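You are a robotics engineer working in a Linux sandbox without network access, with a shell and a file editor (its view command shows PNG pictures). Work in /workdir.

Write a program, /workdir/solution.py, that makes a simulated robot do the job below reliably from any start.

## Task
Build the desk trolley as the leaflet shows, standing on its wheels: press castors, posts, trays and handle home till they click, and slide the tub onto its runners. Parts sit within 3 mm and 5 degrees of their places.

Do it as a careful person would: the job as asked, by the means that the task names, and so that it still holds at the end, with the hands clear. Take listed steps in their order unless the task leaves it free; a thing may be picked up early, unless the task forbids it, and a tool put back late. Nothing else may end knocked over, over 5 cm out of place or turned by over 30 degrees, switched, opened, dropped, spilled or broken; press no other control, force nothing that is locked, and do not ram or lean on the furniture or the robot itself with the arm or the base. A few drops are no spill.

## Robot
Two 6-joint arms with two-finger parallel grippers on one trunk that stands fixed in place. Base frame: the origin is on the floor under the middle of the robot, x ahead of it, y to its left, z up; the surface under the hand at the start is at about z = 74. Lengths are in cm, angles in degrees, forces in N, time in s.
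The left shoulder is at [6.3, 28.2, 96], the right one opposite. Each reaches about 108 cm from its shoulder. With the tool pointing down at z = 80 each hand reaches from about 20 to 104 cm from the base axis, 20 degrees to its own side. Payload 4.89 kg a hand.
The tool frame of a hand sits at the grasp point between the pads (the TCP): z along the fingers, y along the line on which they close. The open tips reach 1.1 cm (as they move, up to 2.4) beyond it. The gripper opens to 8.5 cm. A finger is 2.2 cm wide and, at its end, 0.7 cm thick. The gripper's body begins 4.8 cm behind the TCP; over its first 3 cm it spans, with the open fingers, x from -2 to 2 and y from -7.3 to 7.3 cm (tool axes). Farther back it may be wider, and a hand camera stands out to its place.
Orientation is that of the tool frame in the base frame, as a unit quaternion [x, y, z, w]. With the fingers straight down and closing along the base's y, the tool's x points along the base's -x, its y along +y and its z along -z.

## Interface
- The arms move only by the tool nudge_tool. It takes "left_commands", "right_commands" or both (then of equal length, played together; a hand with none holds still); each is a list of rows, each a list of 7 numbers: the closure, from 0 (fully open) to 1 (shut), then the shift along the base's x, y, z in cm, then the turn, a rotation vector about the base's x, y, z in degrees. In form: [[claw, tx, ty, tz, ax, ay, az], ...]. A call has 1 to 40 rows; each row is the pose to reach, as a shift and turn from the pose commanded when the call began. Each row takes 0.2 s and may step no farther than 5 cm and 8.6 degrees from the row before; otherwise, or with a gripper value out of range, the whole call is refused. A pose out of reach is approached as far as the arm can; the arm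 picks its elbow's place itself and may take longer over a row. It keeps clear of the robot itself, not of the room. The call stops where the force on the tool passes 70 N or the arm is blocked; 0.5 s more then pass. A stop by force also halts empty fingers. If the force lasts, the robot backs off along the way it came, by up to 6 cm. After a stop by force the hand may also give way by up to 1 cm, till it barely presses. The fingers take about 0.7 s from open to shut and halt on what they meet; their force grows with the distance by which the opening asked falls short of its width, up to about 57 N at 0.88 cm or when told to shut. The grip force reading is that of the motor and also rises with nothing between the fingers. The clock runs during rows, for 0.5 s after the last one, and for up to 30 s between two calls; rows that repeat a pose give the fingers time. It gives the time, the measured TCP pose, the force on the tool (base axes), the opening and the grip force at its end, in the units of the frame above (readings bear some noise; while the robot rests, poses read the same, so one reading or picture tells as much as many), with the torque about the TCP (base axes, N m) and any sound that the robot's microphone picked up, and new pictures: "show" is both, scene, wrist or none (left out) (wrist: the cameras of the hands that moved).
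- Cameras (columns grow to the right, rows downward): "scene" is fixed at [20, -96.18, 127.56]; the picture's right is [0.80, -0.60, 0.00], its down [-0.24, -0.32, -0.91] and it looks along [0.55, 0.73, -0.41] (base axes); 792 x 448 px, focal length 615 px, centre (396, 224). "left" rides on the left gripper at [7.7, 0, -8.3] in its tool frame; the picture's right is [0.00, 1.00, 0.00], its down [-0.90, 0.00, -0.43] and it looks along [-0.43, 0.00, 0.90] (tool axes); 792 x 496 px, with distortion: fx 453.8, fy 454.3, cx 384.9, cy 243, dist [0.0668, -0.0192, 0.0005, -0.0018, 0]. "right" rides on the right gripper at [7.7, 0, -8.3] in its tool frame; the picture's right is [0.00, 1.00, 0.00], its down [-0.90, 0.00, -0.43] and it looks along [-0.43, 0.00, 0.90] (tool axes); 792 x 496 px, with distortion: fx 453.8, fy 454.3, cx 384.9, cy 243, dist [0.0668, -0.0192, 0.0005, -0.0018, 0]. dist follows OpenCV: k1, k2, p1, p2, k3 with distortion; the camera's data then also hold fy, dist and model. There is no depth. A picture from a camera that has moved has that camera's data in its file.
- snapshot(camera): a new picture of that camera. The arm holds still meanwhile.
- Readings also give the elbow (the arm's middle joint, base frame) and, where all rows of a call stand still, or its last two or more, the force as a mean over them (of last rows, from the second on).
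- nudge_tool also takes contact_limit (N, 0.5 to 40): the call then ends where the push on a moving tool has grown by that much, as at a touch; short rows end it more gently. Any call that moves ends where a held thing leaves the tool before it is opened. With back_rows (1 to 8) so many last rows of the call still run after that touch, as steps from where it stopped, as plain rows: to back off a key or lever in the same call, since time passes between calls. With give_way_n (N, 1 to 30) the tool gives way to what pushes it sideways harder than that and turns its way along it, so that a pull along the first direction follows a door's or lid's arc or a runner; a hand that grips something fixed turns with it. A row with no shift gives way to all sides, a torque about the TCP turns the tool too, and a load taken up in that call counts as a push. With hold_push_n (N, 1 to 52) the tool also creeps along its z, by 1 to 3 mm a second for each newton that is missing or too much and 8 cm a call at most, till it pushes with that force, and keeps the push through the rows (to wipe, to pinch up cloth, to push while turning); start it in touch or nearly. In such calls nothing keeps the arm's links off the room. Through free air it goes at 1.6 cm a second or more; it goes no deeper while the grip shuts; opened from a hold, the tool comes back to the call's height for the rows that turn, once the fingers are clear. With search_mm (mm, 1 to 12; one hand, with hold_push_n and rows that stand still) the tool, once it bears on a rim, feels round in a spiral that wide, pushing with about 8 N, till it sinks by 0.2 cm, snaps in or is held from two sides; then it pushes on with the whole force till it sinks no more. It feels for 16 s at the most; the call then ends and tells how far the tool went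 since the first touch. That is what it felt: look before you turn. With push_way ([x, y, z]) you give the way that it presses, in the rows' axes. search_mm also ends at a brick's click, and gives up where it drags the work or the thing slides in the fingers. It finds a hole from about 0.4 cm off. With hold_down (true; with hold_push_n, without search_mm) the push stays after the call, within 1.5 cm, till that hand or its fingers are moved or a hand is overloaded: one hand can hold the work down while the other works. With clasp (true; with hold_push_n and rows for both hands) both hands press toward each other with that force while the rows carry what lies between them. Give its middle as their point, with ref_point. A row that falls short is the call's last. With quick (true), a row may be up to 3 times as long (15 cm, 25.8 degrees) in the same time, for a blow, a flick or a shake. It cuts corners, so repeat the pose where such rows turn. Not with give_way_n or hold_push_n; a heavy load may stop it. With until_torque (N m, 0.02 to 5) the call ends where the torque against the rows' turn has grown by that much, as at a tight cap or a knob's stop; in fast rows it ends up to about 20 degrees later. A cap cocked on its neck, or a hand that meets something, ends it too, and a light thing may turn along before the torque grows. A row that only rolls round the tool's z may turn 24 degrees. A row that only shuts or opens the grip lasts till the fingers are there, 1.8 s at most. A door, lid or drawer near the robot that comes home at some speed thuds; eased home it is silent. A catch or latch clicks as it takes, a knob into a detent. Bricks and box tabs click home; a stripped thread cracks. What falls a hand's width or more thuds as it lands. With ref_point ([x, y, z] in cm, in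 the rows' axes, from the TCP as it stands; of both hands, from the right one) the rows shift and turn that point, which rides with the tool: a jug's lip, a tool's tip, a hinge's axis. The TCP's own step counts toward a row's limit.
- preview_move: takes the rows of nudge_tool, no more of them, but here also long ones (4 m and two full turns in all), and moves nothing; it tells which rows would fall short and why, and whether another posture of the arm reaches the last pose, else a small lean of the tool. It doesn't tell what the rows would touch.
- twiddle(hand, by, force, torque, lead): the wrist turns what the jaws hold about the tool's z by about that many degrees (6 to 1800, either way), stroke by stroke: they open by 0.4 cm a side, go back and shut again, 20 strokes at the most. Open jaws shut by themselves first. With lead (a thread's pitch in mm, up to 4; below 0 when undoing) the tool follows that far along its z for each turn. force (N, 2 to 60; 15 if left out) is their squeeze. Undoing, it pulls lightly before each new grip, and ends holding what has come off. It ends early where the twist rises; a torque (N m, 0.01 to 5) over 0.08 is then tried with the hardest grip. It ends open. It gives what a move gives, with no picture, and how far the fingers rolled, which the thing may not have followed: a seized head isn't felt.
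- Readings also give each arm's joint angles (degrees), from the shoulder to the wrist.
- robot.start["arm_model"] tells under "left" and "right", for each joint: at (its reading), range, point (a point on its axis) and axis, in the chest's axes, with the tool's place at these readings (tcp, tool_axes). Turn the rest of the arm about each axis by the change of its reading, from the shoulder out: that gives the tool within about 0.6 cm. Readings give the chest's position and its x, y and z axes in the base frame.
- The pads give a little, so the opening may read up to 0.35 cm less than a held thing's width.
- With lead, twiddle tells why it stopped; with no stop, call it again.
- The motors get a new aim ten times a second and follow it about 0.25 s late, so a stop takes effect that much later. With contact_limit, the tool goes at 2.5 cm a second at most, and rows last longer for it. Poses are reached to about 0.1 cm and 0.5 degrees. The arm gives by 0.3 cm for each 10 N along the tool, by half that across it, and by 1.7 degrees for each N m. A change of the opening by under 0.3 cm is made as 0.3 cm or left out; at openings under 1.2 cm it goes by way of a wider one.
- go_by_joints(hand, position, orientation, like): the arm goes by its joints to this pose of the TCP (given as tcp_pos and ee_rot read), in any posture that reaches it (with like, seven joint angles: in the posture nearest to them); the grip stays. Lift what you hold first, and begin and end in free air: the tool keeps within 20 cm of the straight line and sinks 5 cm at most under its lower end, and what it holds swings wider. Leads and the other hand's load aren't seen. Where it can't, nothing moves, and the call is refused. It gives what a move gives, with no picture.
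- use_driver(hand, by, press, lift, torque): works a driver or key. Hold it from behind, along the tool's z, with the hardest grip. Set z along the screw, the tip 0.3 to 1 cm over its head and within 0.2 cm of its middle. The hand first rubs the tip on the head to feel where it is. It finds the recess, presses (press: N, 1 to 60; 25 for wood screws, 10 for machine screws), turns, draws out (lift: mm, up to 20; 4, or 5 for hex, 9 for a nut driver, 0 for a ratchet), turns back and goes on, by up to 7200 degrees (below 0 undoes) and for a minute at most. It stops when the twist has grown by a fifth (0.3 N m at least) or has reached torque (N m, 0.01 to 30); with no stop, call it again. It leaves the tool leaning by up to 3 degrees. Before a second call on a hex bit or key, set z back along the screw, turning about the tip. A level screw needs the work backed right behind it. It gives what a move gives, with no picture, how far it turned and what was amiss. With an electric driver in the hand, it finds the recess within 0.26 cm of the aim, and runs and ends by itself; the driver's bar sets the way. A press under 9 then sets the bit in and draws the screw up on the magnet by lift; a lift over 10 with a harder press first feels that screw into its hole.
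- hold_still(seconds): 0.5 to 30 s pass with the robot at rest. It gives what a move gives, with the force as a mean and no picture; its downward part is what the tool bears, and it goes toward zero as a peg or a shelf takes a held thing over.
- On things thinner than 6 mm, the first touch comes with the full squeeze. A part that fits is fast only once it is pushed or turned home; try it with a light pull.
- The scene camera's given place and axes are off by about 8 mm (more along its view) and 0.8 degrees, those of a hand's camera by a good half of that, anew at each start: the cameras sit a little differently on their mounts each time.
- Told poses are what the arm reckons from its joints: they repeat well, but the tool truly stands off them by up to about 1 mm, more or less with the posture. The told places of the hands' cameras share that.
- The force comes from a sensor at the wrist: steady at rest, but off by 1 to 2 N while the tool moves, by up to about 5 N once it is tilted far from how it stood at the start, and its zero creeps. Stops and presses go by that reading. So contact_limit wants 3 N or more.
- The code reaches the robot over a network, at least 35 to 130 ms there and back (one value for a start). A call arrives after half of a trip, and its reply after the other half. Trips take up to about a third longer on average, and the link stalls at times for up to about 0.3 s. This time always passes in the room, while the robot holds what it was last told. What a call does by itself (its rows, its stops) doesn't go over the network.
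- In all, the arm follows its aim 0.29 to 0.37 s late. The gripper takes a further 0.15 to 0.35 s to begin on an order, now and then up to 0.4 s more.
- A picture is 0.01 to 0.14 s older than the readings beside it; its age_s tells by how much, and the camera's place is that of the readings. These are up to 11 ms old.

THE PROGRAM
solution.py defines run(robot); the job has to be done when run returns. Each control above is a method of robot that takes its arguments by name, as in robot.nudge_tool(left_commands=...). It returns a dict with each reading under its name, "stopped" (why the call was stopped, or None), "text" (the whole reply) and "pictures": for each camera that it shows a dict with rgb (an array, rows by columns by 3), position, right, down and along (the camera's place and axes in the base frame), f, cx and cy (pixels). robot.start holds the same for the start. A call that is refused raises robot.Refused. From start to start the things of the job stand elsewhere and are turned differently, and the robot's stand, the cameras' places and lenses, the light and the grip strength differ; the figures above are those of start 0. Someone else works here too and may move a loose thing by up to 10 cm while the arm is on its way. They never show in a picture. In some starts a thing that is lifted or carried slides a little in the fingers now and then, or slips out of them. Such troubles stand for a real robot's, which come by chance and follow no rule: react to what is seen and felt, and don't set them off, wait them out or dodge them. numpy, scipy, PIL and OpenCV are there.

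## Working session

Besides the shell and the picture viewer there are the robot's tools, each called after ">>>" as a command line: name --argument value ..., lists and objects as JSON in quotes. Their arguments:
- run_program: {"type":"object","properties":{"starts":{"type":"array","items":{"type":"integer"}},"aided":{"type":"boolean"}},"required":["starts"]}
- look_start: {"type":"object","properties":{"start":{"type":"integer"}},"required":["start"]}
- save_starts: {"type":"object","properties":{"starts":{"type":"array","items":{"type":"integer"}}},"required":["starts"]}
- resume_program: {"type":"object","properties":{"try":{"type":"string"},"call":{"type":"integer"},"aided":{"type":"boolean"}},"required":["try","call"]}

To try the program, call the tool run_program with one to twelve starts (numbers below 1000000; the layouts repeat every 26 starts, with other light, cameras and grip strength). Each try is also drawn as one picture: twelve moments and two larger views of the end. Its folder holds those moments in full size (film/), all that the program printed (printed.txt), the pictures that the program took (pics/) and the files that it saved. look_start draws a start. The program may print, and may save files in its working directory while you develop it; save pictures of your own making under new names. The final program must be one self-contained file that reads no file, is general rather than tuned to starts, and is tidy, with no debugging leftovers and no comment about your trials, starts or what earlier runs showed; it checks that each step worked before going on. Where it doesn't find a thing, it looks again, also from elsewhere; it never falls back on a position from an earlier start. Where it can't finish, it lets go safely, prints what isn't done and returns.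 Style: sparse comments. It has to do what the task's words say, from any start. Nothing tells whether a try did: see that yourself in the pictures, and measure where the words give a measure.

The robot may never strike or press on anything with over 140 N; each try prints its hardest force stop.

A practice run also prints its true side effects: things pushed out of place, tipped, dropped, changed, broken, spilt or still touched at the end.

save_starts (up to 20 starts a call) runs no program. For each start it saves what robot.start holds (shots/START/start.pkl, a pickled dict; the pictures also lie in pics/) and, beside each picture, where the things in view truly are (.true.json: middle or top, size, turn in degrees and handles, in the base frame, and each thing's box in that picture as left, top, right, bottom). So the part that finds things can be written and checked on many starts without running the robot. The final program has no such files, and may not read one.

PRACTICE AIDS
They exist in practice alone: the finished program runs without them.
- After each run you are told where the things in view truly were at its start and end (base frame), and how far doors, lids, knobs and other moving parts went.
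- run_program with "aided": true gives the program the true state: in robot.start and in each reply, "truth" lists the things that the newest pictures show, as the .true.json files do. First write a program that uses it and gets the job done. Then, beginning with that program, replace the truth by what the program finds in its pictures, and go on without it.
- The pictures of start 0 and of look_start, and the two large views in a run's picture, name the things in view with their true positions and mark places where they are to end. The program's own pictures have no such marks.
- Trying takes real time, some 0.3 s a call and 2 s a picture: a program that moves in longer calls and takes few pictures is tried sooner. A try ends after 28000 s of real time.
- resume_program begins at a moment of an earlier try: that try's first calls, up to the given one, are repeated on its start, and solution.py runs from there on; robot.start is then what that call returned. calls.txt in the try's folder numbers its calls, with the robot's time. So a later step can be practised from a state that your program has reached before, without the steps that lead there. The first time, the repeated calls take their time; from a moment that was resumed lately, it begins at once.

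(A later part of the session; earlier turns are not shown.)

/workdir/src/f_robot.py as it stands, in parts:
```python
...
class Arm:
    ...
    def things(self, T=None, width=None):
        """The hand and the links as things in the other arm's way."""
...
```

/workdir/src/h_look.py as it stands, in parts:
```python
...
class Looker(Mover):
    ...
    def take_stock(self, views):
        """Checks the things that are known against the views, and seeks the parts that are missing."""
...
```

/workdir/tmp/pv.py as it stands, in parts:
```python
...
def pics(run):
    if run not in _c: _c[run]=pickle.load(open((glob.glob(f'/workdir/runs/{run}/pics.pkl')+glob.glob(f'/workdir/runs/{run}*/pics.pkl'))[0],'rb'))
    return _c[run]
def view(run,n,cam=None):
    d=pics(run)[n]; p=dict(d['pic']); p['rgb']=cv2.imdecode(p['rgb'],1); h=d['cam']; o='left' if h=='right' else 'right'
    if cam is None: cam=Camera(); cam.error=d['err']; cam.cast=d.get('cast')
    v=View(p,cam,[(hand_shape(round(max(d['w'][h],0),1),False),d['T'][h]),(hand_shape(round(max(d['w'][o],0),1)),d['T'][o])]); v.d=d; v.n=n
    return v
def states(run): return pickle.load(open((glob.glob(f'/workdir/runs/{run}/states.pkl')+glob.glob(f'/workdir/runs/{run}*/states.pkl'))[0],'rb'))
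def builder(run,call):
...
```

>>> run_program --starts '[130,137,141,142,143,146,147,148,150,152,153,154]'

```text
start 130: the program ran to its end; ended at 1837 s after 926 calls; force stops 0; side effects: none; picture: runs/057_start130/film.png
truly, at the start (base frame, cm): desk trolley base middle [81.5, -11.5, 75.3], turned -90.0 degrees; small hanging tub middle [68.2, -46.8, 75.8], turned -91.0 degrees; small castor middle [65.5, -22.8, 74.7], turned -5.0 degrees; small castor middle [68.9, -17.8, 74.7], turned -5.0 degrees; small castor middle [63.6, -16.3, 74.7], turned -46.0 degrees; short post middle [64.3, 33.3, 79.5], turned -92.0 degrees; short post middle [64.1, 28.3, 79.5], turned -92.0 degrees; short post middle [63.9, 23.3, 79.5], turned -92.0 degrees; short post middle [63.7, 18.3, 79.5], turned -92.0 degrees; desk trolley shelf middle [92.6, 27.0, 75.3], turned -26.0 degrees; desk trolley top middle [93.9, -50.8, 75.8], turned 162.0 degrees; small push handle middle [74.6, 7.1, 78.3], turned -94.0 degrees; short post middle [69.7, 33.1, 79.5], turned -92.0 degrees; short post middle [69.5, 28.1, 79.5], turned -92.0 degrees; short post middle [69.3, 23.1, 79.5], turned -92.0 degrees; short post middle [69.1, 18.1, 79.5], turned -92.0 degrees
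truly, at the end (base frame, cm): desk trolley base middle [78.6, -11.0, 80.4], turned -92.0 degrees; small hanging tub middle [78.5, -11.0, 97.0], turned 88.0 degrees; small castor middle [72.5, -19.9, 78.2], turned -130.0 degrees; small castor middle [73.3, -1.5, 78.2], turned 127.0 degrees; short post middle [72.5, -19.9, 85.4], turned -157.0 degrees; desk trolley shelf middle [78.6, -11.0, 90.5], turned 88.0 degrees; desk trolley top middle [78.6, -11.0, 100.1], turned -92.0 degrees; short post middle [73.3, -1.5, 85.4], turned 16.0 degrees; short post middle [73.2, -1.6, 95.5], turned 129.0 degrees; castor block middle [69.5, -32.0, 74.8], turned -90.0 degrees; post block middle [66.7, 25.7, 74.9], turned -92.0 degrees
truly, parts that move: small castor wheel turns from 0 (shut) to 360 (open) degrees: 50.3 at the start, 50 to 50.3 on the way, 50 at the end; small castor hood turns from 0 (shut) to 360 (open) degrees: -4.6 at the start, -117 to 139.6 on the way, -117 at the end
the post slipped out of the fingers; looking again
the post slipped out of the fingers; looking again
the tub slipped out of the fingers; looking again
The trolley is built.

start 137: the program ran to its end; ended at 1796 s after 914 calls; force stops 0; side effects: none; picture: runs/057_start137/film.png
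truly, at the start (base frame, cm): desk trolley base middle [81.5, -6.5, 75.3], turned -90.0 degrees; small hanging tub middle [70.2, -48.2, 75.8], turned 65.0 degrees; small castor middle [66.2, -1.3, 74.7], turned -55.0 degrees; small castor middle [68.6, 4.2, 74.6], turned 99.0 degrees; small castor middle [78.3, -23.9, 74.7], turned 96.0 degrees; small castor middle [92.6, -6.7, 75.3], turned -164.0 degrees; short post middle [63.7, 35.4, 79.5], turned -85.0 degrees; short post middle [64.2, 30.5, 79.5], turned -85.0 degrees; short post middle [64.6, 25.5, 79.5], turned -85.0 degrees; short post middle [65.1, 20.5, 79.5], turned -85.0 degrees; desk trolley shelf middle [99.2, 21.8, 75.3], turned -5.0 degrees; desk trolley top middle [89.0, -39.6, 75.8], turned -86.0 degrees; small push handle middle [82.2, 14.8, 75.9], turned -168.0 degrees; short post middle [69.1, 35.9, 79.5], turned -85.0 degrees; short post middle [69.6, 30.9, 79.5], turned -85.0 degrees; short post middle [70.0, 26.0, 79.5], turned -85.0 degrees
truly, at the end (base frame, cm): desk trolley base middle [79.3, -5.7, 80.4], turned -86.0 degrees; small hanging tub middle [79.3, -5.9, 97.0], turned 93.0 degrees; small castor middle [74.2, -15.3, 78.2], turned -127.0 degrees; small castor middle [73.1, 3.1, 78.2], turned 140.0 degrees; short post middle [73.1, 3.1, 95.5], turned -111.0 degrees; short post middle [73.1, 3.1, 85.4], turned -23.0 degrees; desk trolley shelf middle [79.3, -5.7, 90.5], turned 93.0 degrees; desk trolley top middle [79.3, -5.7, 100.1], turned -87.0 degrees; small push handle middle [79.9, -16.1, 104.4], turned -87.0 degrees; short post middle [74.2, -15.3, 85.4], turned -115.0 degrees; short post middle [84.5, 3.8, 95.5], turned -80.0 degrees; short post middle [74.2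, -15.3, 95.5], turned -124.0 degrees; short post middle [84.5, 3.8, 85.4], turned -127.0 degrees; post block middle [67.1, 28.2, 74.9], turned -85.0 degrees; castor block middle [69.5, -27.0, 74.8], turned -90.0 degrees
truly, parts that move: small castor wheel turns from 0 (shut) to 360 (open) degrees: -1 at the start, -11.6 to 81.3 on the way, -11.6 at the end; small castor hood turns from 0 (shut) to 360 (open) degrees: 19.3 at the start, -117.9 to 67.2 on the way, -106.4 at the end
the fingers missed the castor; looking again
there is no free way for the arm; looking again
The trolley is built.

start 141: the program did not end by itself; ended at 83 s after 55 calls; force stops 0; side effects: none; picture: runs/057_start141/film.png
truly, at the start (base frame, cm): desk trolley base middle [86.5, -6.5, 75.3], turned -90.0 degrees; small hanging tub middle [81.3, -46.9, 75.8], turned -81.0 degrees; small castor middle [73.0, -16.8, 74.7], turned 162.0 degrees; small castor middle [75.6, -6.2, 74.7], turned -92.0 degrees; small castor middle [76.4, -2.2, 74.7], turned -150.0 degrees; small castor middle [105.4, -9.6, 74.7], turned 171.0 degrees; short post middle [73.6, 38.6, 79.5], turned -89.0 degrees; short post middle [73.8, 33.6, 79.5], turned -89.0 degrees; short post middle [73.9, 28.6, 79.5], turned -89.0 degrees; short post middle [74.0, 23.6, 79.5], turned -89.0 degrees; desk trolley shelf middle [97.1, 28.4, 75.3], turned -102.0 degrees; desk trolley top middle [105.2, -42.0, 75.8], turned -150.0 degrees; small push handle middle [67.7, 5.1, 75.4], turned -130.0 degrees; short post middle [79.0, 38.7, 79.5], turned -89.0 degrees; short post middle [79.2, 33.7, 79.5], turned -89.0 degrees; short post middle [79.3, 28.7, 79.5], turned -89.0 degrees
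truly, at the end (base frame, cm): desk trolley base middle [86.5, -6.5, 75.3], turned -90.0 degrees; small hanging tub middle [81.3, -46.9, 75.8], turned -81.0 degrees; small castor middle [73.0, -16.8, 74.7], turned 162.0 degrees; small castor middle [75.6, -6.2, 74.7], turned -92.0 degrees; small castor middle [76.4, -2.2, 74.7], turned -150.0 degrees; small castor middle [105.4, -9.6, 74.7], turned 171.0 degrees; short post middle [73.6, 38.6, 79.5], turned -89.0 degrees; short post middle [73.8, 33.6, 79.5], turned -89.0 degrees; short post middle [73.9, 28.6, 79.5], turned -89.0 degrees; short post middle [74.0, 23.6, 79.5], turned -89.0 degrees; desk trolley shelf middle [97.1, 28.4, 75.3], turned -102.0 degrees; desk trolley top middle [105.2, -42.0, 75.8], turned -150.0 degrees; small push handle middle [67.7, 5.1, 75.4], turned -130.0 degrees; short post middle [79.0, 38.7, 79.5], turned -89.0 degrees; short post middle [79.2, 33.7, 79.5], turned -89.0 degrees; short post middle [79.3, 28.7, 79.5], turned -89.0 degrees
truly, parts that move: small castor wheel turns from 0 (shut) to 360 (open) degrees: -1 at the start, -1 to -1 on the way, -1 at the end

start 142: the program ran to its end; ended at 1727 s after 871 calls; force stops 0; side effects: none; picture: runs/057_start142/film.png
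truly, at the start (base frame, cm): desk trolley base middle [81.5, -6.5, 75.3], turned -90.0 degrees; small hanging tub middle [74.6, -45.2, 75.8], turned -126.0 degrees; small castor middle [64.9, -16.2, 74.7], turned -66.0 degrees; small castor middle [84.0, -25.5, 74.7], turned 87.0 degrees; small castor middle [69.1, -12.3, 74.7], turned -101.0 degrees; small castor middle [69.3, 0.0, 74.7], turned 154.0 degrees; short post middle [71.5, 32.9, 79.5], turned -86.0 degrees; short post middle [71.8, 27.9, 79.5], turned -86.0 degrees; short post middle [72.1, 22.9, 79.5], turned -86.0 degrees; short post middle [72.5, 17.9, 79.5], turned -86.0 degrees; desk trolley shelf middle [90.1, 19.1, 75.3], turned -86.0 degrees; desk trolley top middle [97.8, -36.0, 75.8], turned 77.0 degrees; small push handle middle [70.9, 8.8, 78.3], turned -89.0 degrees; short post middle [76.9, 33.2, 79.5], turned -86.0 degrees; short post middle [77.2, 28.2, 79.5], turned -86.0 degrees; short post middle [77.5, 23.2, 79.5], turned -86.0 degrees
truly, at the end (base frame, cm): desk trolley base middle [78.6, -6.6, 80.4], turned -88.0 degrees; small hanging tub middle [78.6, -6.5, 97.0], turned 92.0 degrees; small castor middle [72.6, 2.5, 78.2], turned 129.0 degrees; small castor middle [73.2, -15.9, 78.2], turned -144.0 degrees; short post middle [84.0, 2.8, 95.5], turned -37.0 degrees; short post middle [84.6, -15.6, 85.4], turned 139.0 degrees; short post middle [72.6, 2.4, 95.5], turned -37.0 degrees; desk trolley shelf middle [78.6, -6.6, 90.5], turned -88.0 degrees; desk trolley top middle [78.6, -6.6, 100.1], turned -88.0 degrees; small push handle middle [78.9, -17.0, 104.4], turned -88.0 degrees; short post middle [73.2, -16.0, 95.5], turned -142.0 degrees; short post middle [73.2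, -15.9, 85.4], turned -102.0 degrees; short post middle [72.6, 2.5, 85.4], turned -159.0 degrees; short post middle [84.0, 2.8, 85.4], turned 2.0 degrees; castor block middle [69.5, -27.0, 74.8], turned -90.0 degrees
truly, parts that move: small castor hood turns from 0 (shut) to 360 (open) degrees: -20.9 at the start, -113.5 to 138.1 on the way, -102.4 at the end; small castor wheel turns from 0 (shut) to 360 (open) degrees: 61.3 at the start, 61.3 to 61.3 on the way, 61.3 at the end
the fingers didn't get to the castor; looking again
the post slipped out of the fingers; looking again
The trolley is built.

start 143: the program ran to its end; ended at 1501 s after 791 calls; force stops 0; side effects: none; picture: runs/057_start143/film.png
truly, at the start (base frame, cm): desk trolley base middle [86.5, -16.5, 75.3], turned -90.0 degrees; small hanging tub middle [73.9, -53.4, 75.8], turned -91.0 degrees; small castor middle [83.6, -32.2, 74.7], turned -125.0 degrees; small castor middle [69.0, -22.9, 74.7], turned -106.0 degrees; small castor middle [87.7, -31.6, 74.7], turned 74.0 degrees; short post middle [75.3, 24.0, 79.5], turned -103.0 degrees; short post middle [74.2, 19.2, 79.5], turned -103.0 degrees; short post middle [73.1, 14.3, 79.5], turned -103.0 degrees; short post middle [72.0, 9.4, 79.5], turned -103.0 degrees; desk trolley shelf middle [93.2, 19.5, 75.3], turned 93.0 degrees; desk trolley top middle [94.4, -55.3, 75.8], turned 88.0 degrees; small push handle middle [82.3, -0.9, 78.3], turned -89.0 degrees; short post middle [80.5, 22.8, 79.5], turned -103.0 degrees; short post middle [79.4, 18.0, 79.5], turned -103.0 degrees; short post middle [78.3, 13.1, 79.5], turned -103.0 degrees; short post middle [77.2, 8.2, 79.5], turned -103.0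 degrees
truly, at the end (base frame, cm): desk trolley base middle [83.3, -17.1, 80.4], turned -91.0 degrees; small hanging tub middle [83.2, -17.0, 97.0], turned -90.0 degrees; small castor middle [77.7, -7.8, 78.2], turned 142.0 degrees; short post middle [77.5, -26.3, 95.5], turned -164.0 degrees; short post middle [88.9, -26.4, 85.4], turned -32.0 degrees; short post middle [77.5, -26.2, 85.4], turned -166.0 degrees; desk trolley shelf middle [83.3, -17.1, 90.5], turned 89.0 degrees; desk trolley top middle [83.3, -17.1, 100.1], turned -91.0 degrees; small push handle middle [83.2, -27.5, 104.4], turned -91.0 degrees; short post middle [77.7, -7.8, 95.5], turned -73.0 degrees; short post middle [77.7, -7.9, 85.4], turned 36.0 degrees; short post middle [88.9, -26.4, 95.5], turned -148.0 degrees; castor block middle [74.5, -37.0, 74.8], turned -90.0 degrees
truly, parts that move: small castor hood turns from 0 (shut) to 360 (open) degrees: 0 at the start, -90.8 to 115.9 on the way, 5.1 at the end; small castor wheel turns from 0 (shut) to 360 (open) degrees: 3.5 at the start, -1 to 68.8 on the way, 22.8 at the end; small castor wheel turns from 0 (shut) to 360 (open) degrees: 3.5 at the start, 3.5 to 3.5 on the way, 3.5 at the end; small castor hood turns from 0 (shut) to 360 (open) degrees: -0.8 at the start, -0.8 to -0.8 on the way, -0.8 at the end; small castor hood turns from 0 (shut) to 360 (open) degrees: 0.1 at the start, 0.1 to 0.1 on the way, 0.1 at the end; small castor wheel turns from 0 (shut) to 360 (open) degrees: 0.5 at the start, 0.5 to 0.5 on the way, 0.5 at the end; small castor wheel turns from 0 (shut) to 360 (open) degrees: -1 at the start, -1.2 to -1 on the way, -1.2 at the end; small castor hood turns from 0 (shut) to 360 (open) degrees: -0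 at the start, -0 to -0 on the way, -0 at the end
the fingers missed the castor; looking again
The trolley is built.

start 146: the program ran to its end; ended at 1584 s after 804 calls; force stops 0; side effects: none; picture: runs/057_start146/film.png
truly, at the start (base frame, cm): desk trolley base middle [81.5, -11.5, 75.3], turned -90.0 degrees; small hanging tub middle [70.8, -52.1, 75.8], turned -101.0 degrees; small castor middle [69.5, -15.7, 74.7], turned 103.0 degrees; small castor middle [69.1, -4.8, 74.7], turned 105.0 degrees; small castor middle [62.0, -38.4, 74.7], turned -87.0 degrees; short post middle [69.0, 30.2, 79.5], turned -82.0 degrees; short post middle [69.6, 25.2, 79.5], turned -82.0 degrees; short post middle [70.3, 20.3, 79.5], turned -82.0 degrees; short post middle [71.0, 15.3, 79.5], turned -82.0 degrees; desk trolley shelf middle [94.6, 28.6, 75.3], turned 22.0 degrees; desk trolley top middle [91.3, -46.0, 75.8], turned 112.0 degrees; small push handle middle [78.4, 4.7, 78.3], turned -86.0 degrees; short post middle [74.3, 30.9, 79.5], turned -82.0 degrees; short post middle [75.0, 25.9, 79.5], turned -82.0 degrees; short post middle [75.7, 21.0, 79.5], turned -82.0 degrees; short post middle [76.3, 16.0, 79.5], turned -82.0 degrees
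truly, at the end (base frame, cm): desk trolley base middle [79.1, -11.4, 80.4], turned -90.0 degrees; small castor middle [73.3, -20.5, 78.2], turned -145.0 degrees; small castor middle [73.4, -2.1, 78.2], turned 139.0 degrees; short post middle [73.3, -20.5, 95.5], turned 64.0 degrees; short post middle [73.4, -2.1, 85.4], turned 113.0 degrees; desk trolley shelf middle [79.1, -11.4, 90.5], turned 90.0 degrees; desk trolley top middle [79.1, -11.4, 100.1], turned -90.0 degrees; small push handle middle [79.0, -21.8, 104.4], turned -90.0 degrees; short post middle [73.4, -2.1, 95.5], turned -21.0 degrees; short post middle [84.8, -2.2, 95.5], turned 113.0 degrees; short post middle [73.3, -20.5, 85.4], turned 67.0 degrees; short post middle [84.8, -2.2, 85.4], turned 36.0 degrees; castor block middle [69.5, -32.0, 74.8], turned -90.0 degrees
truly, parts that move: small castor wheel turns from 0 (shut) to 360 (open) degrees: -1 at the start, -25.2 to 79 on the way, 40.8 at the end; small castor hood turns from 0 (shut) to 360 (open) degrees: 0 at the start, -103.9 to 120 on the way, -14.5 at the end; small castor hood turns from 0 (shut) to 360 (open) degrees: -11.1 at the start, -13.4 to -10.9 on the way, -10.9 at the end; small castor hood turns from 0 (shut) to 360 (open) degrees: -23.4 at the start, -23.4 to -20.2 on the way, -20.2 at the end; small castor hood turns from 0 (shut) to 360 (open) degrees: -9.4 at the start, -9.4 to -9.4 on the way, -9.4 at the end; small castor hood turns from 0 (shut) to 360 (open) degrees: -19.1 at the start, -19.1 to -19.1 on the way, -19.1 at the end; small castor hood turns from 0 (shut) to 360 (open) degrees: -1.3 at the start, -1.3 to -1.3 on the way, -1.3 at the end; small castor hood turns from 0 (shut) to 360 (open) degrees: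 -23.7 at the start, -23.7 to -20.9 on the way, -21.1 at the end
The trolley is built.

start 147: the program ran to its end; ended at 1588 s after 811 calls; force stops 0; side effects: none; picture: runs/057_start147/film.png
truly, at the start (base frame, cm): desk trolley base middle [86.5, -1.5, 75.3], turned -90.0 degrees; small hanging tub middle [73.9, -50.7, 75.8], turned -167.0 degrees; small castor middle [75.7, -3.7, 74.7], turned -77.0 degrees; small castor middle [77.5, -33.6, 74.7], turned -139.0 degrees; small castor middle [65.1, -23.4, 74.6], turned 19.0 degrees; small castor middle [70.1, 0.1, 74.7], turned -80.0 degrees; short post middle [71.2, 42.9, 79.5], turned -96.0 degrees; short post middle [70.7, 37.9, 79.5], turned -96.0 degrees; short post middle [70.2, 32.9, 79.5], turned -96.0 degrees; short post middle [69.7, 28.0, 79.5], turned -96.0 degrees; desk trolley shelf middle [98.2, 36.1, 75.3], turned 68.0 degrees; desk trolley top middle [95.1, -29.7, 75.8], turned -22.0 degrees; small push handle middle [101.7, 9.6, 75.7], turned -22.0 degrees; short post middle [76.6, 42.3, 79.5], turned -96.0 degrees; short post middle [76.1, 37.4, 79.5], turned -96.0 degrees; short post middle [75.6, 32.4, 79.5], turned -96.0 degrees
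truly, at the end (base frame, cm): desk trolley base middle [84.3, -1.1, 80.4], turned -90.0 degrees; small hanging tub middle [84.2, -1.0, 97.0], turned 91.0 degrees; small castor middle [90.1, -10.2, 78.2], turned -41.0 degrees; small castor middle [78.7, -10.3, 78.2], turned -140.0 degrees; small castor middle [78.6, 8.1, 78.2], turned 143.0 degrees; short post middle [78.7, -10.3, 85.4], turned -81.0 degrees; short post middle [78.6, 8.1, 85.4], turned 101.0 degrees; short post middle [89.9, 8.2, 95.5], turned -155.0 degrees; short post middle [90.1, -10.2, 85.4], turned 158.0 degrees; desk trolley shelf middle [84.3, -1.1, 90.5], turned 91.0 degrees; desk trolley top middle [84.3, -1.1, 100.1], turned -89.0 degrees; small push handle middle [84.4, -11.5, 104.4], turned -89.0 degrees; short post middle [89.9, 8.2, 85.4], turned 116.0 degrees; short post middle [78.5, 8.1, 95.5], turned -85.0 degrees; short post middle [78.7, -10.3, 95.5], turned -79.0 degrees; short post middle [90.1, -10.2, 95.5], turned -69.0 degrees
truly, parts that move: small castor wheel turns from 0 (shut) to 360 (open) degrees: -0.2 at the start, -1.9 to 73 on the way, 51.7 at the end; small castor hood turns from 0 (shut) to 360 (open) degrees: -10.4 at the start, -97.4 to 144.9 on the way, -88.2 at the end; small castor hood turns from 0 (shut) to 360 (open) degrees: -88.2 at the start, -88.2 to -88.2 on the way, -88.2 at the end; small castor hood turns from 0 (shut) to 360 (open) degrees: -11 at the start, -11 to -10.3 on the way, -10.3 at the end; small castor hood turns from 0 (shut) to 360 (open) degrees: -87.5 at the start, -87.5 to -87.5 on the way, -87.5 at the end; small castor hood turns from 0 (shut) to 360 (open) degrees: -83.1 at the start, -83.1 to -83.1 on the way, -83.1 at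 the end; small castor hood turns from 0 (shut) to 360 (open) degrees: -9.8 at the start, -9.8 to -9.8 on the way, -9.8 at the end; small castor hood turns from 0 (shut) to 360 (open) degrees: -87.5 at the start, -88 to -87.5 on the way, -88 at the end
The trolley is built.

start 148: the program ran to its end; ended at 1594 s after 864 calls; force stops 0; side effects: none; picture: runs/057_start148/film.png
truly, at the start (base frame, cm): desk trolley base middle [81.5, -11.5, 75.3], turned -90.0 degrees; small hanging tub middle [73.2, -50.0, 75.8], turned -88.0 degrees; small castor middle [79.3, -33.7, 74.7], turned -97.0 degrees; small castor middle [65.5, -13.0, 74.7], turned 63.0 degrees; small castor middle [63.9, -6.4, 74.7], turned 16.0 degrees; small castor middle [68.5, -20.6, 74.7], turned 92.0 degrees; short post middle [67.1, 28.2, 79.5], turned -100.0 degrees; short post middle [66.3, 23.2, 79.5], turned -100.0 degrees; short post middle [65.5, 18.3, 79.5], turned -100.0 degrees; short post middle [64.6, 13.4, 79.5], turned -100.0 degrees; desk trolley shelf middle [92.6, 24.6, 75.3], turned -149.0 degrees; desk trolley top middle [92.0, -49.7, 75.8], turned 79.0 degrees; small push handle middle [96.7, -10.6, 75.7], turned -163.0 degrees; short post middle [72.5, 27.3, 79.5], turned -100.0 degrees; short post middle [71.6, 22.3, 79.5], turned -100.0 degrees; short post middle [70.8, 17.4, 79.5], turned -100.0 degrees
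truly, at the end (base frame, cm): desk trolley base middle [78.5, -10.5, 80.4], turned 92.0 degrees; small hanging tub middle [78.5, -10.5, 97.0], turned -88.0 degrees; small castor middle [73.1, -19.9, 78.2], turned -141.0 degrees; small castor middle [72.5, -1.5, 78.2], turned 137.0 degrees; short post middle [83.9, -1.1, 85.4], turned -54.0 degrees; short post middle [84.0, -1.2, 95.5], turned -112.0 degrees; short post middle [72.6, -1.5, 95.5], turned -157.0 degrees; desk trolley shelf middle [78.5, -10.5, 90.5], turned -88.0 degrees; desk trolley top middle [78.5, -10.5, 100.1], turned -88.0 degrees; small push handle middle [78.8, -20.9, 104.4], turned -88.0 degrees; short post middle [73.1, -19.9, 85.4], turned -37.0 degrees; short post middle [72.5, -1.5, 85.4], turned -65.0 degrees; castor block middle [69.5, -32.0, 74.8], turned -90.0 degrees; post block middle [68.6, 20.3, 74.9], turned -100.0 degrees
truly, parts that move: small castor wheel turns from 0 (shut) to 360 (open) degrees: -1 at the start, -1 to -1 on the way, -1 at the end; small castor hood turns from 0 (shut) to 360 (open) degrees: -101.9 at the start, -129.4 to 103.1 on the way, -16 at the end
the fingers missed the top; looking again
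The trolley is built.

start 150: the program ran to its end; ended at 1491 s after 816 calls; force stops 0; side effects: none; picture: runs/057_start150/film.png
truly, at the start (base frame, cm): desk trolley base middle [76.5, -11.5, 75.3], turned -90.0 degrees; small hanging tub middle [66.3, -52.5, 75.8], turned 91.0 degrees; small castor middle [59.5, -41.2, 74.7], turned -6.0 degrees; small castor middle [65.8, -12.7, 74.7], turned -162.0 degrees; small castor middle [59.8, -15.8, 74.7], turned 167.0 degrees; small castor middle [69.3, -41.3, 74.7], turned 175.0 degrees; short post middle [59.7, 27.4, 79.5], turned -84.0 degrees; short post middle [60.1, 22.4, 79.5], turned -84.0 degrees; short post middle [60.6, 17.4, 79.5], turned -84.0 degrees; short post middle [61.1, 12.4, 79.5], turned -84.0 degrees; desk trolley shelf middle [91.8, 31.9, 75.3], turned -159.0 degrees; desk trolley top middle [88.8, -51.1, 75.8], turned -13.0 degrees; small push handle middle [85.5, 12.0, 75.7], turned -56.0 degrees; short post middle [65.0, 27.9, 79.5], turned -84.0 degrees; short post middle [65.5, 22.9, 79.5], turned -84.0 degrees; short post middle [66.0, 17.9, 79.5], turned -84.0 degrees
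truly, at the end (base frame, cm): desk trolley base middle [74.5, -11.3, 80.4], turned -90.0 degrees; small hanging tub middle [74.5, -11.3, 97.0], turned 90.0 degrees; small castor middle [68.8, -2.0, 78.2], turned 142.0 degrees; small castor middle [68.8, -20.4, 78.2], turned -133.0 degrees; short post middle [80.2, -2.1, 85.4], turned -86.0 degrees; short post middle [80.2, -20.5, 85.4], turned -57.0 degrees; short post middle [80.2, -20.5, 95.5], turned -9.0 degrees; short post middle [68.8, -2.0, 85.4], turned -157.0 degrees; desk trolley shelf middle [74.5, -11.3, 90.5], turned -90.0 degrees; desk trolley top middle [74.5, -11.3, 100.1], turned -90.0 degrees; small push handle middle [74.5, -21.7, 104.4], turned -90.0 degrees; short post middle [68.8, -20.4, 85.4], turned -114.0 degrees; short post middle [68.8, -2.0, 95.5], turned 69.0 degrees; castor block middle [64.5, -32.0, 74.8], turned -90.0 degrees; post block middle [63.1, 20.2, 74.9], turned -84.0 degrees; small castor hood middle [68.1, -20.7, 76.2], turned to 28.7 degrees (shut 0.0, open 360.0)
truly, parts that move: small castor hood turns from 0 (shut) to 360 (open) degrees: 28.7 at the start, 28.7 to 28.7 on the way, 28.7 at the end
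the top slipped out of the fingers; looking again
The trolley is built.

start 152: the program ran to its end; ended at 1491 s after 763 calls; force stops 0; side effects: none; picture: runs/057_start152/film.png
truly, at the start (base frame, cm): desk trolley base middle [76.5, -16.5, 75.3], turned -90.0 degrees; small hanging tub middle [66.3, -62.2, 75.8], turned -152.0 degrees; small castor middle [62.6, -23.1, 74.7], turned 59.0 degrees; small castor middle [61.0, -27.6, 74.7], turned -142.0 degrees; small castor middle [57.3, -47.7, 74.7], turned -103.0 degrees; small castor middle [58.2, -1.4, 74.7], turned -70.0 degrees; short post middle [62.6, 28.5, 79.5], turned -89.0 degrees; short post middle [62.7, 23.5, 79.5], turned -89.0 degrees; short post middle [62.7, 18.5, 79.5], turned -89.0 degrees; short post middle [62.8, 13.5, 79.5], turned -89.0 degrees; desk trolley shelf middle [85.6, 21.6, 75.3], turned 117.0 degrees; desk trolley top middle [91.8, -54.3, 75.8], turned 83.0 degrees; small push handle middle [76.1, -0.9, 78.3], turned -86.0 degrees; short post middle [68.0, 28.6, 79.5], turned -89.0 degrees; short post middle [68.1, 23.6, 79.5], turned -89.0 degrees; short post middle [68.1, 18.6, 79.5], turned -89.0 degrees
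truly, at the end (base frame, cm): desk trolley base middle [74.1, -16.6, 80.4], turned -90.0 degrees; small hanging tub middle [74.0, -16.5, 97.0], turned 90.0 degrees; small castor middle [68.4, -25.8, 78.2], turned -135.0 degrees; small castor middle [68.4, -7.4, 78.2], turned 144.0 degrees; short post middle [79.8, -25.8, 85.4], turned 1.0 degrees; short post middle [68.4, -25.8, 85.4], turned -43.0 degrees; short post middle [79.8, -7.4, 85.4], turned 76.0 degrees; short post middle [79.8, -25.8, 95.5], turned -42.0 degrees; desk trolley shelf middle [74.1, -16.6, 90.5], turned 90.0 degrees; desk trolley top middle [74.1, -16.6, 100.1], turned -90.0 degrees; small push handle middle [74.1, -27.0, 104.4], turned -90.0 degrees; short post middle [68.4, -7.4, 85.4], turned -29.0 degrees; short post middle [68.4, -25.8, 95.5], turned -44.0 degrees; short post middle [68.4, -7.4, 95.5], turned -14.0 degrees; short post middle [79.8, -7.4, 95.5], turned 47.0 degrees; castor block middle [64.5, -37.0, 74.8], turned -90.0 degrees
The trolley is built.

start 153: the program did not end by itself; ended at 82 s after 53 calls; force stops 0; side effects: none; picture: runs/057_start153/film.png
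truly, at the start (base frame, cm): desk trolley base middle [86.5, -21.5, 75.3], turned -90.0 degrees; small hanging tub middle [88.9, -67.5, 75.8], turned -9.0 degrees; small castor middle [93.1, -48.3, 74.7], turned 156.0 degrees; small castor middle [89.3, -37.2, 74.7], turned -61.0 degrees; small castor middle [71.0, -22.7, 74.7], turned 36.0 degrees; small castor middle [98.1, -36.1, 74.7], turned -30.0 degrees; short post middle [76.6, 17.6, 79.5], turned -88.0 degrees; short post middle [76.8, 12.6, 79.5], turned -88.0 degrees; short post middle [76.9, 7.6, 79.5], turned -88.0 degrees; short post middle [77.0, 2.6, 79.5], turned -88.0 degrees; desk trolley shelf middle [98.5, 17.3, 75.3], turned 77.0 degrees; desk trolley top middle [109.0, -49.5, 75.8], turned -89.0 degrees; small push handle middle [100.8, -15.7, 75.7], turned -151.0 degrees; short post middle [82.0, 17.8, 79.5], turned -88.0 degrees; short post middle [82.2, 12.8, 79.5], turned -88.0 degrees; short post middle [82.3, 7.8, 79.5], turned -88.0 degrees
truly, at the end (base frame, cm): desk trolley base middle [86.5, -21.5, 75.3], turned -90.0 degrees; small hanging tub middle [88.9, -67.5, 75.8], turned -9.0 degrees; small castor middle [93.1, -48.3, 74.7], turned 156.0 degrees; small castor middle [89.3, -37.2, 74.7], turned -61.0 degrees; small castor middle [71.0, -22.7, 74.7], turned 36.0 degrees; small castor middle [98.1, -36.1, 74.7], turned -30.0 degrees; short post middle [76.6, 17.6, 79.5], turned -88.0 degrees; short post middle [76.8, 12.6, 79.5], turned -88.0 degrees; short post middle [76.9, 7.6, 79.5], turned -88.0 degrees; short post middle [77.0, 2.6, 79.5], turned -88.0 degrees; desk trolley shelf middle [98.5, 17.3, 75.3], turned 77.0 degrees; desk trolley top middle [109.0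, -49.5, 75.8], turned -89.0 degrees; small push handle middle [100.8, -15.7, 75.7], turned -151.0 degrees; short post middle [82.0, 17.8, 79.5], turned -88.0 degrees; short post middle [82.2, 12.8, 79.5], turned -88.0 degrees; short post middle [82.3, 7.8, 79.5], turned -88.0 degrees

start 154: the program ran to its end; ended at 1473 s after 804 calls; force stops 0; side effects: none; picture: runs/057_start154/film.png
truly, at the start (base frame, cm): desk trolley base middle [76.5, -1.5, 75.3], turned -90.0 degrees; small hanging tub middle [65.2, -46.6, 75.8], turned -174.0 degrees; small castor middle [65.5, -4.9, 74.7], turned -74.0 degrees; small castor middle [59.2, -3.9, 74.7], turned -77.0 degrees; small castor middle [70.9, -31.7, 74.6], turned 98.0 degrees; small castor middle [62.6, -11.1, 74.7], turned 86.0 degrees; short post middle [61.3, 43.1, 79.5], turned -84.0 degrees; short post middle [61.8, 38.2, 79.5], turned -84.0 degrees; short post middle [62.3, 33.2, 79.5], turned -84.0 degrees; short post middle [62.8, 28.2, 79.5], turned -84.0 degrees; desk trolley shelf middle [89.7, 28.2, 75.3], turned 134.0 degrees; desk trolley top middle [85.4, -31.3, 75.8], turned -93.0 degrees; small push handle middle [67.6, 19.3, 78.3], turned -87.0 degrees; short post middle [66.7, 43.7, 79.5], turned -84.0 degrees; short post middle [67.2, 38.7, 79.5], turned -84.0 degrees; short post middle [67.7, 33.7, 79.5], turned -84.0 degrees
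truly, at the end (base frame, cm): desk trolley base middle [74.3, 1.6, 80.4], turned -91.0 degrees; small hanging tub middle [74.4, 1.8, 97.0], turned -91.0 degrees; small castor middle [68.5, -7.4, 78.2], turned -138.0 degrees; small castor middle [79.8, -7.7, 78.2], turned -45.0 degrees; small castor middle [68.8, 11.0, 78.2], turned 140.0 degrees; short post middle [80.2, 10.7, 95.5], turned -10.0 degrees; short post middle [68.5, -7.4, 85.4], turned -69.0 degrees; short post middle [68.5, -7.4, 95.5], turned -87.0 degrees; short post middle [79.9, -7.7, 95.5], turned 157.0 degrees; desk trolley shelf middle [74.3, 1.6, 90.5], turned -91.0 degrees; desk trolley top middle [74.3, 1.6, 100.1], turned -91.0 degrees; small push handle middle [74.2, -8.8, 104.4], turned -91.0 degrees; short post middle [68.8, 11.0, 85.4], turned 155.0 degrees; short post middle [80.2, 10.7, 85.4], turned -11.0 degrees; short post middle [68.8, 11.0, 95.5], turned 169.0 degrees; short post middle [79.9, -7.7, 85.4], turned -162.0 degrees
truly, parts that move: small castor wheel turns from 0 (shut) to 360 (open) degrees: -20.7 at the start, -20.7 to 85.5 on the way, 1.8 at the end; small castor hood turns from 0 (shut) to 360 (open) degrees: -0.5 at the start, -107.8 to 163.4 on the way, -0.8 at the end
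the tub can't be reached to push it; looking again
The trolley is built.
```

```bash
cd /workdir; for s in 141 153; do ls -la runs/057_start$s | head -12; cat runs/057_start$s/printed.txt | tail; cat runs/057_start$s/log.txt | cut -c1-300; tail -3 runs/057_start$s/calls.txt; echo; done; free -m; cat /sys/fs/cgroup/memory.max /sys/fs/cgroup/memory.events /sys/fs/cgroup/memory.peak 2>/dev/null; dmesg 2>/dev/null | tail -5
```

```text
total 1456
drwxr-xr-x   4 agent agent    4096 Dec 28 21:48 .
drwxr-xr-x 112 agent agent    4096 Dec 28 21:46 ..
-rw-r--r--   1 agent agent    1087 Jan  1  1970 calls.txt
drwxr-xr-x   2 agent agent    4096 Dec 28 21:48 film
-rw-r--r--   1 agent agent 1336042 Jan  1  1970 film.png
-rw-r--r--   1 agent agent       0 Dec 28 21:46 log.txt
drwxr-xr-x   2 agent agent    4096 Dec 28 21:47 pics
-rw-r--r--   1 agent agent       0 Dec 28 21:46 printed.txt
-rw-r--r--   1 agent agent  129017 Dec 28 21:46 solution.py
53 79.4 s snapshot
54 83.2 s nudge_tool
55 83.3 s snapshot

total 1484
drwxr-xr-x   4 agent agent    4096 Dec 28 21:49 .
drwxr-xr-x 112 agent agent    4096 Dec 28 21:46 ..
-rw-r--r--   1 agent agent    1047 Jan  1  1970 calls.txt
drwxr-xr-x   2 agent agent    4096 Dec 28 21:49 film
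-rw-r--r--   1 agent agent 1365196 Jan  1  1970 film.png
-rw-r--r--   1 agent agent       0 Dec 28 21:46 log.txt
drwxr-xr-x   2 agent agent    4096 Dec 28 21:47 pics
-rw-r--r--   1 agent agent       0 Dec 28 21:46 printed.txt
-rw-r--r--   1 agent agent  129017 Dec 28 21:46 solution.py
51 77.8 s snapshot
52 81.6 s nudge_tool
53 81.7 s snapshot

               total        used        free      shared  buff/cache   available
Mem:            3984         346        3409          13         465        3638
Swap:              0           0           0
```

```bash
cd /workdir; grep -H -E '!!|travel|SHORT|TEXT|thud|JOINTS' runs/057*/log.txt | sed 's/runs.057_start//; s/.log.txt//' | cut -c1-260; for f in runs/057*/log.txt; do head -1 $f | cut -c1-16; tail -1 $f; done | tr '\n' ' '
```

```text
130:[356 p65 116s]    travel right (64.12 28.29 87.14 y-104.6 t159.6) -> (84.04 -1.79 92.35 y-104.5 t160.2) [-1.39  3.  ] other (46.01 45.95 103.98 y169.6 t170.1)
130:[356 p65 116s] !! insert the post slipped out of the fingers pics [64] scores [0.71]
130:[427 p81 131s]    heard: thud
130:[427 p81 131s]    travel left (69.52 33.18 87.15 y-57.2 t160.2) -> (72.70 -1.97 92.38 y151.1 t160.0) [-1.38  3.  ] other (45.95 -46.04 104.03 y-170.1 t169.9)
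130:[427 p81 131s] !! insert the post slipped out of the fingers pics [80] scores [0.85]
130:[805 p140 186s]    heard: thud
130:[805 p140 186s]    travel right (74.20 -46.46 82.91 y89.5 t170.0) -> (57.23 -10.77 100.42 y-91.0 t168.4) [-1.7  3. ] other (45.97 45.91 104.03 y170.5 t169.9)
130:[805 p140 186s] !! hang_tub the tub slipped out of the fingers pics [139] scores [0.73]
137:[71 p30 74s] !! close the fingers missed the castor pics [29] scores [0.67]
137:[193 p58 142s]    travel right (71.43 4.91 82.03 y-166.3 t164.0) -> (86.61 4.54 84.74 y134.5 t124.8) [  3. -99.] other (45.95 45.99 103.97 y170.1 t169.9)
137:[193 p58 142s] !! insert there is no free way for the arm pics [57] scores [0.76]
142:[147 p42 89s] !! approach the fingers didn't get to the castor pics [41] scores [0.7]
142:[499 p92 157s]    travel right (71.93 22.94 87.11 y165.7 t160.4) -> (84.30 -15.44 102.43 y-134.4 t159.9) [-1.32  3.  ] other (45.96 45.98 103.98 y170.1 t170.1)
142:[499 p92 157s] !! insert the post slipped out of the fingers pics [91] scores [0.77]
143:[194 p47 97s] !! close the fingers missed the castor pics [46] scores [0.73]
148:[615 p96 139s] !! close the fingers missed the top pics [95] scores [0.76]
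150:[570 p90 128s] !! fetch the top slipped out of the fingers pics [89] scores [0.74]
154:[763 p124 196s] !! push_tub the tub can't be reached to push it pics [122, 123] scores [0.78, 0.67]
[55 p26 63s]     [926 p166 215s] end [55 p26 64s]     [914 p167 259s] end [55 p26 64s]     [871 p153 216s] end [53 p25 67s]     [791 p133 192s] end [55 p26 63s]     [804 p124 159s] end [55 p26 61s]     [811 p130 166s] end [55 p26 64s]     [864 p142 185s] end [55 p26 59s]     [816 p136 172s] end [55 p26 59s]     [763 p118 166s] end [55 p26 62s]     [804 p138 206s] end 
```

```bash
cd /workdir; show(){ awk -F'[][ ]' -v a=$2 -v b=$3 '$2>=a && $2<=b' runs/057_start$1/log.txt | sed -E 's/^\[([0-9]+) p[0-9]+ [0-9]+s\] +/\1 /; s/pics \[[0-9, ]*\] scores//; /take_stock/s/(base|shelf|handle)\([^)]*\)//g' | grep -vE 'measure|dip|relax|== step|snap|insert ->' | cut -c1-210; }; echo 130; show 130 352 402; show 130 425 472; show 130 803 850; echo 142; show 142 497 545; echo 150; show 150 560 612; echo 148; show 148 606 655
```

```text
130
352 approach -> right post(64.12 28.34 75.79 y0.5 t0.5) G(w2.0 o3.6 c0.17) tool (64.10 28.32 83.12 y-104.8 t159.7)  [0.71]
354 close -> 1.96
356 STOP row 5 (right hand): the held th [64.11, 28.3, 96.37] [0.4, 0.7, -1.2]
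356 travel right (64.12 28.29 87.14 y-104.6 t159.6) -> (84.04 -1.79 92.35 y-104.5 t160.2) [-1.39  3.  ] other (46.01 45.95 103.98 y169.6 t170.1)
356 !! insert the post slipped out of the fingers  [0.71]
356 recover
385 take_stock ->   top(93.89 -50.71 75.11 y162.1 t0.0) tub(68.19 -46.75 74.01 y89.6 t0.0)  3 6
385 mount_post [ 9.2 -5.7  0. ] 0
385 inspect -> post(64.09 28.24 75.32 y60.2 t0.2)  [0.8]
390 approach -> left post(63.82 28.13 75.51 y60.9 t0.3) G(w2.0 o3.6 c0.17) tool (63.83 28.12 82.82 y31.0 t160.2)  [0.64]
392 close -> 1.96
425 close -> 1.96
427 STOP row 5 (left hand): the held thi [69.53, 33.21, 96.38] [0.1, 2.2, -1.1]
427 heard: thud
427 travel left (69.52 33.18 87.15 y-57.2 t160.2) -> (72.70 -1.97 92.38 y151.1 t160.0) [-1.38  3.  ] other (45.95 -46.04 104.03 y-170.1 t169.9)
427 !! insert the post slipped out of the fingers  [0.85]
427 recover
456 take_stock ->   top(93.87 -50.74 75.11 y162.1 t0.0) tub(68.19 -46.76 74.02 y89.5 t0.0)  3 5
456 mount_post [9.2 5.7 0. ] 0
456 inspect -> post(69.66 33.09 76.90 y118.6 t0.4)  [0.68]
463 approach -> left post(69.55 33.09 76.93 y118.6 t0.4) G(w2.0 o3.6 c0.17) tool (69.58 33.20 84.33 y-61.5 t160.2)  [0.49]
465 close -> 2.0
805 STOP row 13 (right hand): the held t [74.18, -46.44, 116.87] [0.4, 0.5, 0.1]
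805 heard: thud
805 travel right (74.20 -46.46 82.91 y89.5 t170.0) -> (57.23 -10.77 100.42 y-91.0 t168.4) [-1.7  3. ] other (45.97 45.91 104.03 y170.5 t169.9)
805 !! hang_tub the tub slipped out of the fingers  [0.73]
805 recover
843 take_stock ->  tub(80.74 -46.19 73.98 y139.4 t0.0) 3 0
843 hang_tub
843 inspect -> tub(80.74 -46.19 73.98 y139.4 t0.0)  [0.58]
850 approach -> right tub(80.83 -46.23 73.99 y139.3 t0.3) G(w0.6 o3.0 c0.32) tool (84.28 -41.44 78.76 y139.0 t169.7)  [0.75]
142
497 close -> 2.0
499 STOP row 5 (right hand): the held th [70.76, 21.86, 99.33] [-0.3, 0.5, -1.5]
499 travel right (71.93 22.94 87.11 y165.7 t160.4) -> (84.30 -15.44 102.43 y-134.4 t159.9) [-1.32  3.  ] other (45.96 45.98 103.98 y170.1 t170.1)
499 !! insert the post slipped out of the fingers  [0.77]
499 recover
528 take_stock ->  top(97.65 -35.94 75.08 y76.8 t0.1) tub(74.45 -45.18 74.08 y54.3 t0.1)  post(69.72 24.92 77.20 y-119.2 t94.4) 3 4
528 mount_post [-9.2 -5.7  0. ] 1
528 inspect -> post(72.32 17.87 75.83 y0.5 t0.0)  [0.37]
536 approach -> right post(72.27 17.98 75.75 y1.6 t0.3) G(w2.0 o3.6 c0.17) tool (72.32 17.94 83.14 y137.3 t160.0)  [0.79]
538 close -> 2.0
150
567 approach -> right top(88.72 -51.01 75.07 y-12.7 t0.1) G(w0.6 o3.0 c0.29) tool (90.38 -44.77 78.61 y167.4 t175.0)  [0.74]
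569 close -> 0.64
570 STOP row 4 (right hand): the held th [90.38, -44.74, 82.54] [0.3, 0.3, -0.6]
570 !! fetch the top slipped out of the fingers  [0.74]
570 recover
602 take_stock ->  tub(66.30 -52.47 74.00 y91.1 t0.0)  top(88.70 -51.09 75.09 y-12.6 t0.0) 3 0
602 mount_tray top 2
602 inspect -> top(88.70 -51.09 75.09 y-12.6 t0.0)  [0.87]
609 approach -> right top(88.68 -51.09 75.06 y-12.7 t0.1) G(w0.6 o3.0 c0.29) tool (90.34 -44.73 78.60 y167.1 t174.5)  [0.77]
611 close -> 0.64
148
612 approach -> right top(92.07 -49.68 75.16 y79.0 t0.2) G(w0.6 o3.0 c0.16) tool (85.72 -48.08 78.67 y78.9 t170.1)  [0.76]
615 !! close the fingers missed the top  [0.76]
615 recover
645 take_stock ->  tub(73.22 -49.92 74.01 y92.4 t0.0)  top(95.83 -54.36 75.09 y78.8 t0.0) 3 0
645 mount_tray top 2
645 inspect -> top(95.83 -54.36 75.09 y78.8 t0.0)  [0.67]
652 approach -> right top(95.87 -54.38 75.15 y78.8 t0.1) G(w0.6 o3.0 c0.16) tool (89.44 -52.74 78.62 y78.4 t170.1)  [0.79]
654 close -> 0.63
```

```bash
cd /workdir/tmp; cat > m6.py <<'E'
from pv import *
import resource,time,tracemalloc
run=sys.argv[1]
rss=lambda: resource.getrusage(resource.RUSAGE_SELF).ru_maxrss//1024
b=builder(run,min(k for k in states(run) if not isinstance(k,str)))
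P=pics(run); del P[26:]
print('start',rss())
tracemalloc.start()
vs=[view(run,n,b.left.camera if pics(run)[n]['cam']=='left' else b.right.camera) for n in range(25)]
print('views',tracemalloc.get_traced_memory()[0]>>20)
import pv
for name in 'confirm find_trays find_tub find_block find_racked_posts find_slender find_castors'.split():
    def w(*a,_f=getattr(pv,name),_n=name,**k):
        tracemalloc.reset_peak(); t=time.process_time(); r=_f(*a,**k); print(_n,[x>>20 for x in tracemalloc.get_traced_memory()],'%.1fs'%(time.process_time()-t),end='; '); return r
    setattr(pv,name,w)
b.things=b.things[:3]; b.holders=[]
b.take_stock(vs); print('\nrss',rss())
E
OMP_NUM_THREADS=1 python3 m6.py 057_start147
```

```text
start 151
views 121
confirm [127, 502] 3.2s; find_trays [149, 173] 10.0s; find_tub [149, 185] 2.1s; find_block [155, 185] 1.8s; confirm [161, 184] 1.5s; confirm [161, 190] 1.4s; confirm [161, 178] 0.9s; confirm [161, 180] 1.2s; confirm [161, 177] 1.0s; confirm [161, 178] 1.2s; confirm [161, 175] 0.6s; confirm [161, 174] 0.9s; find_racked_posts [161, 174] 10.4s; find_block [168, 197] 3.2s; find_block [171, 204] 2.4s; find_slender [173, 202] 7.3s; find_castors [191, 289] 72.8s; 
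rss 672
```

```bash
cd /workdir; wc -l src/*; cat tmp/m6.py; cat dev/b.sh
```

```text
   109 src/a_geom.py
   146 src/b_shape.py
    90 src/c_kin.py
   288 src/d_vision.py
   155 src/e_parts.py
   286 src/f_robot.py
   382 src/g_find.py
   242 src/h_look.py
   307 src/i_grasp.py
   511 src/j_job.py
  2516 total
from pv import *
import resource,time,tracemalloc
run=sys.argv[1]
rss=lambda: resource.getrusage(resource.RUSAGE_SELF).ru_maxrss//1024
b=builder(run,min(k for k in states(run) if not isinstance(k,str)))
P=pics(run); del P[26:]
print('start',rss())
tracemalloc.start()
vs=[view(run,n,b.left.camera if pics(run)[n]['cam']=='left' else b.right.camera) for n in range(25)]
print('views',tracemalloc.get_traced_memory()[0]>>20)
import pv
for name in 'confirm find_trays find_tub find_block find_racked_posts find_slender find_castors'.split():
    def w(*a,_f=getattr(pv,name),_n=name,**k):
        tracemalloc.reset_peak(); t=time.process_time(); r=_f(*a,**k); print(_n,[x>>20 for x in tracemalloc.get_traced_memory()],'%.1fs'%(time.process_time()-t),end='; '); return r
    setattr(pv,name,w)
b.things=b.things[:3]; b.holders=[]
b.take_stock(vs); print('\nrss',rss())
#!/bin/bash
# dev build: all of src plus the given extra files
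cd /workdir; python3 - "$@" <<'PY'
import sys,glob
parts=[open(f).read().strip('\n') for f in sorted(glob.glob('src/[a-z]_*.py'))+sys.argv[1:]]
open('solution.py','w').write('\n\n\n'.join(parts)+'\n')
PY
python3 -m py_compile solution.py && rm -rf __pycache__
```

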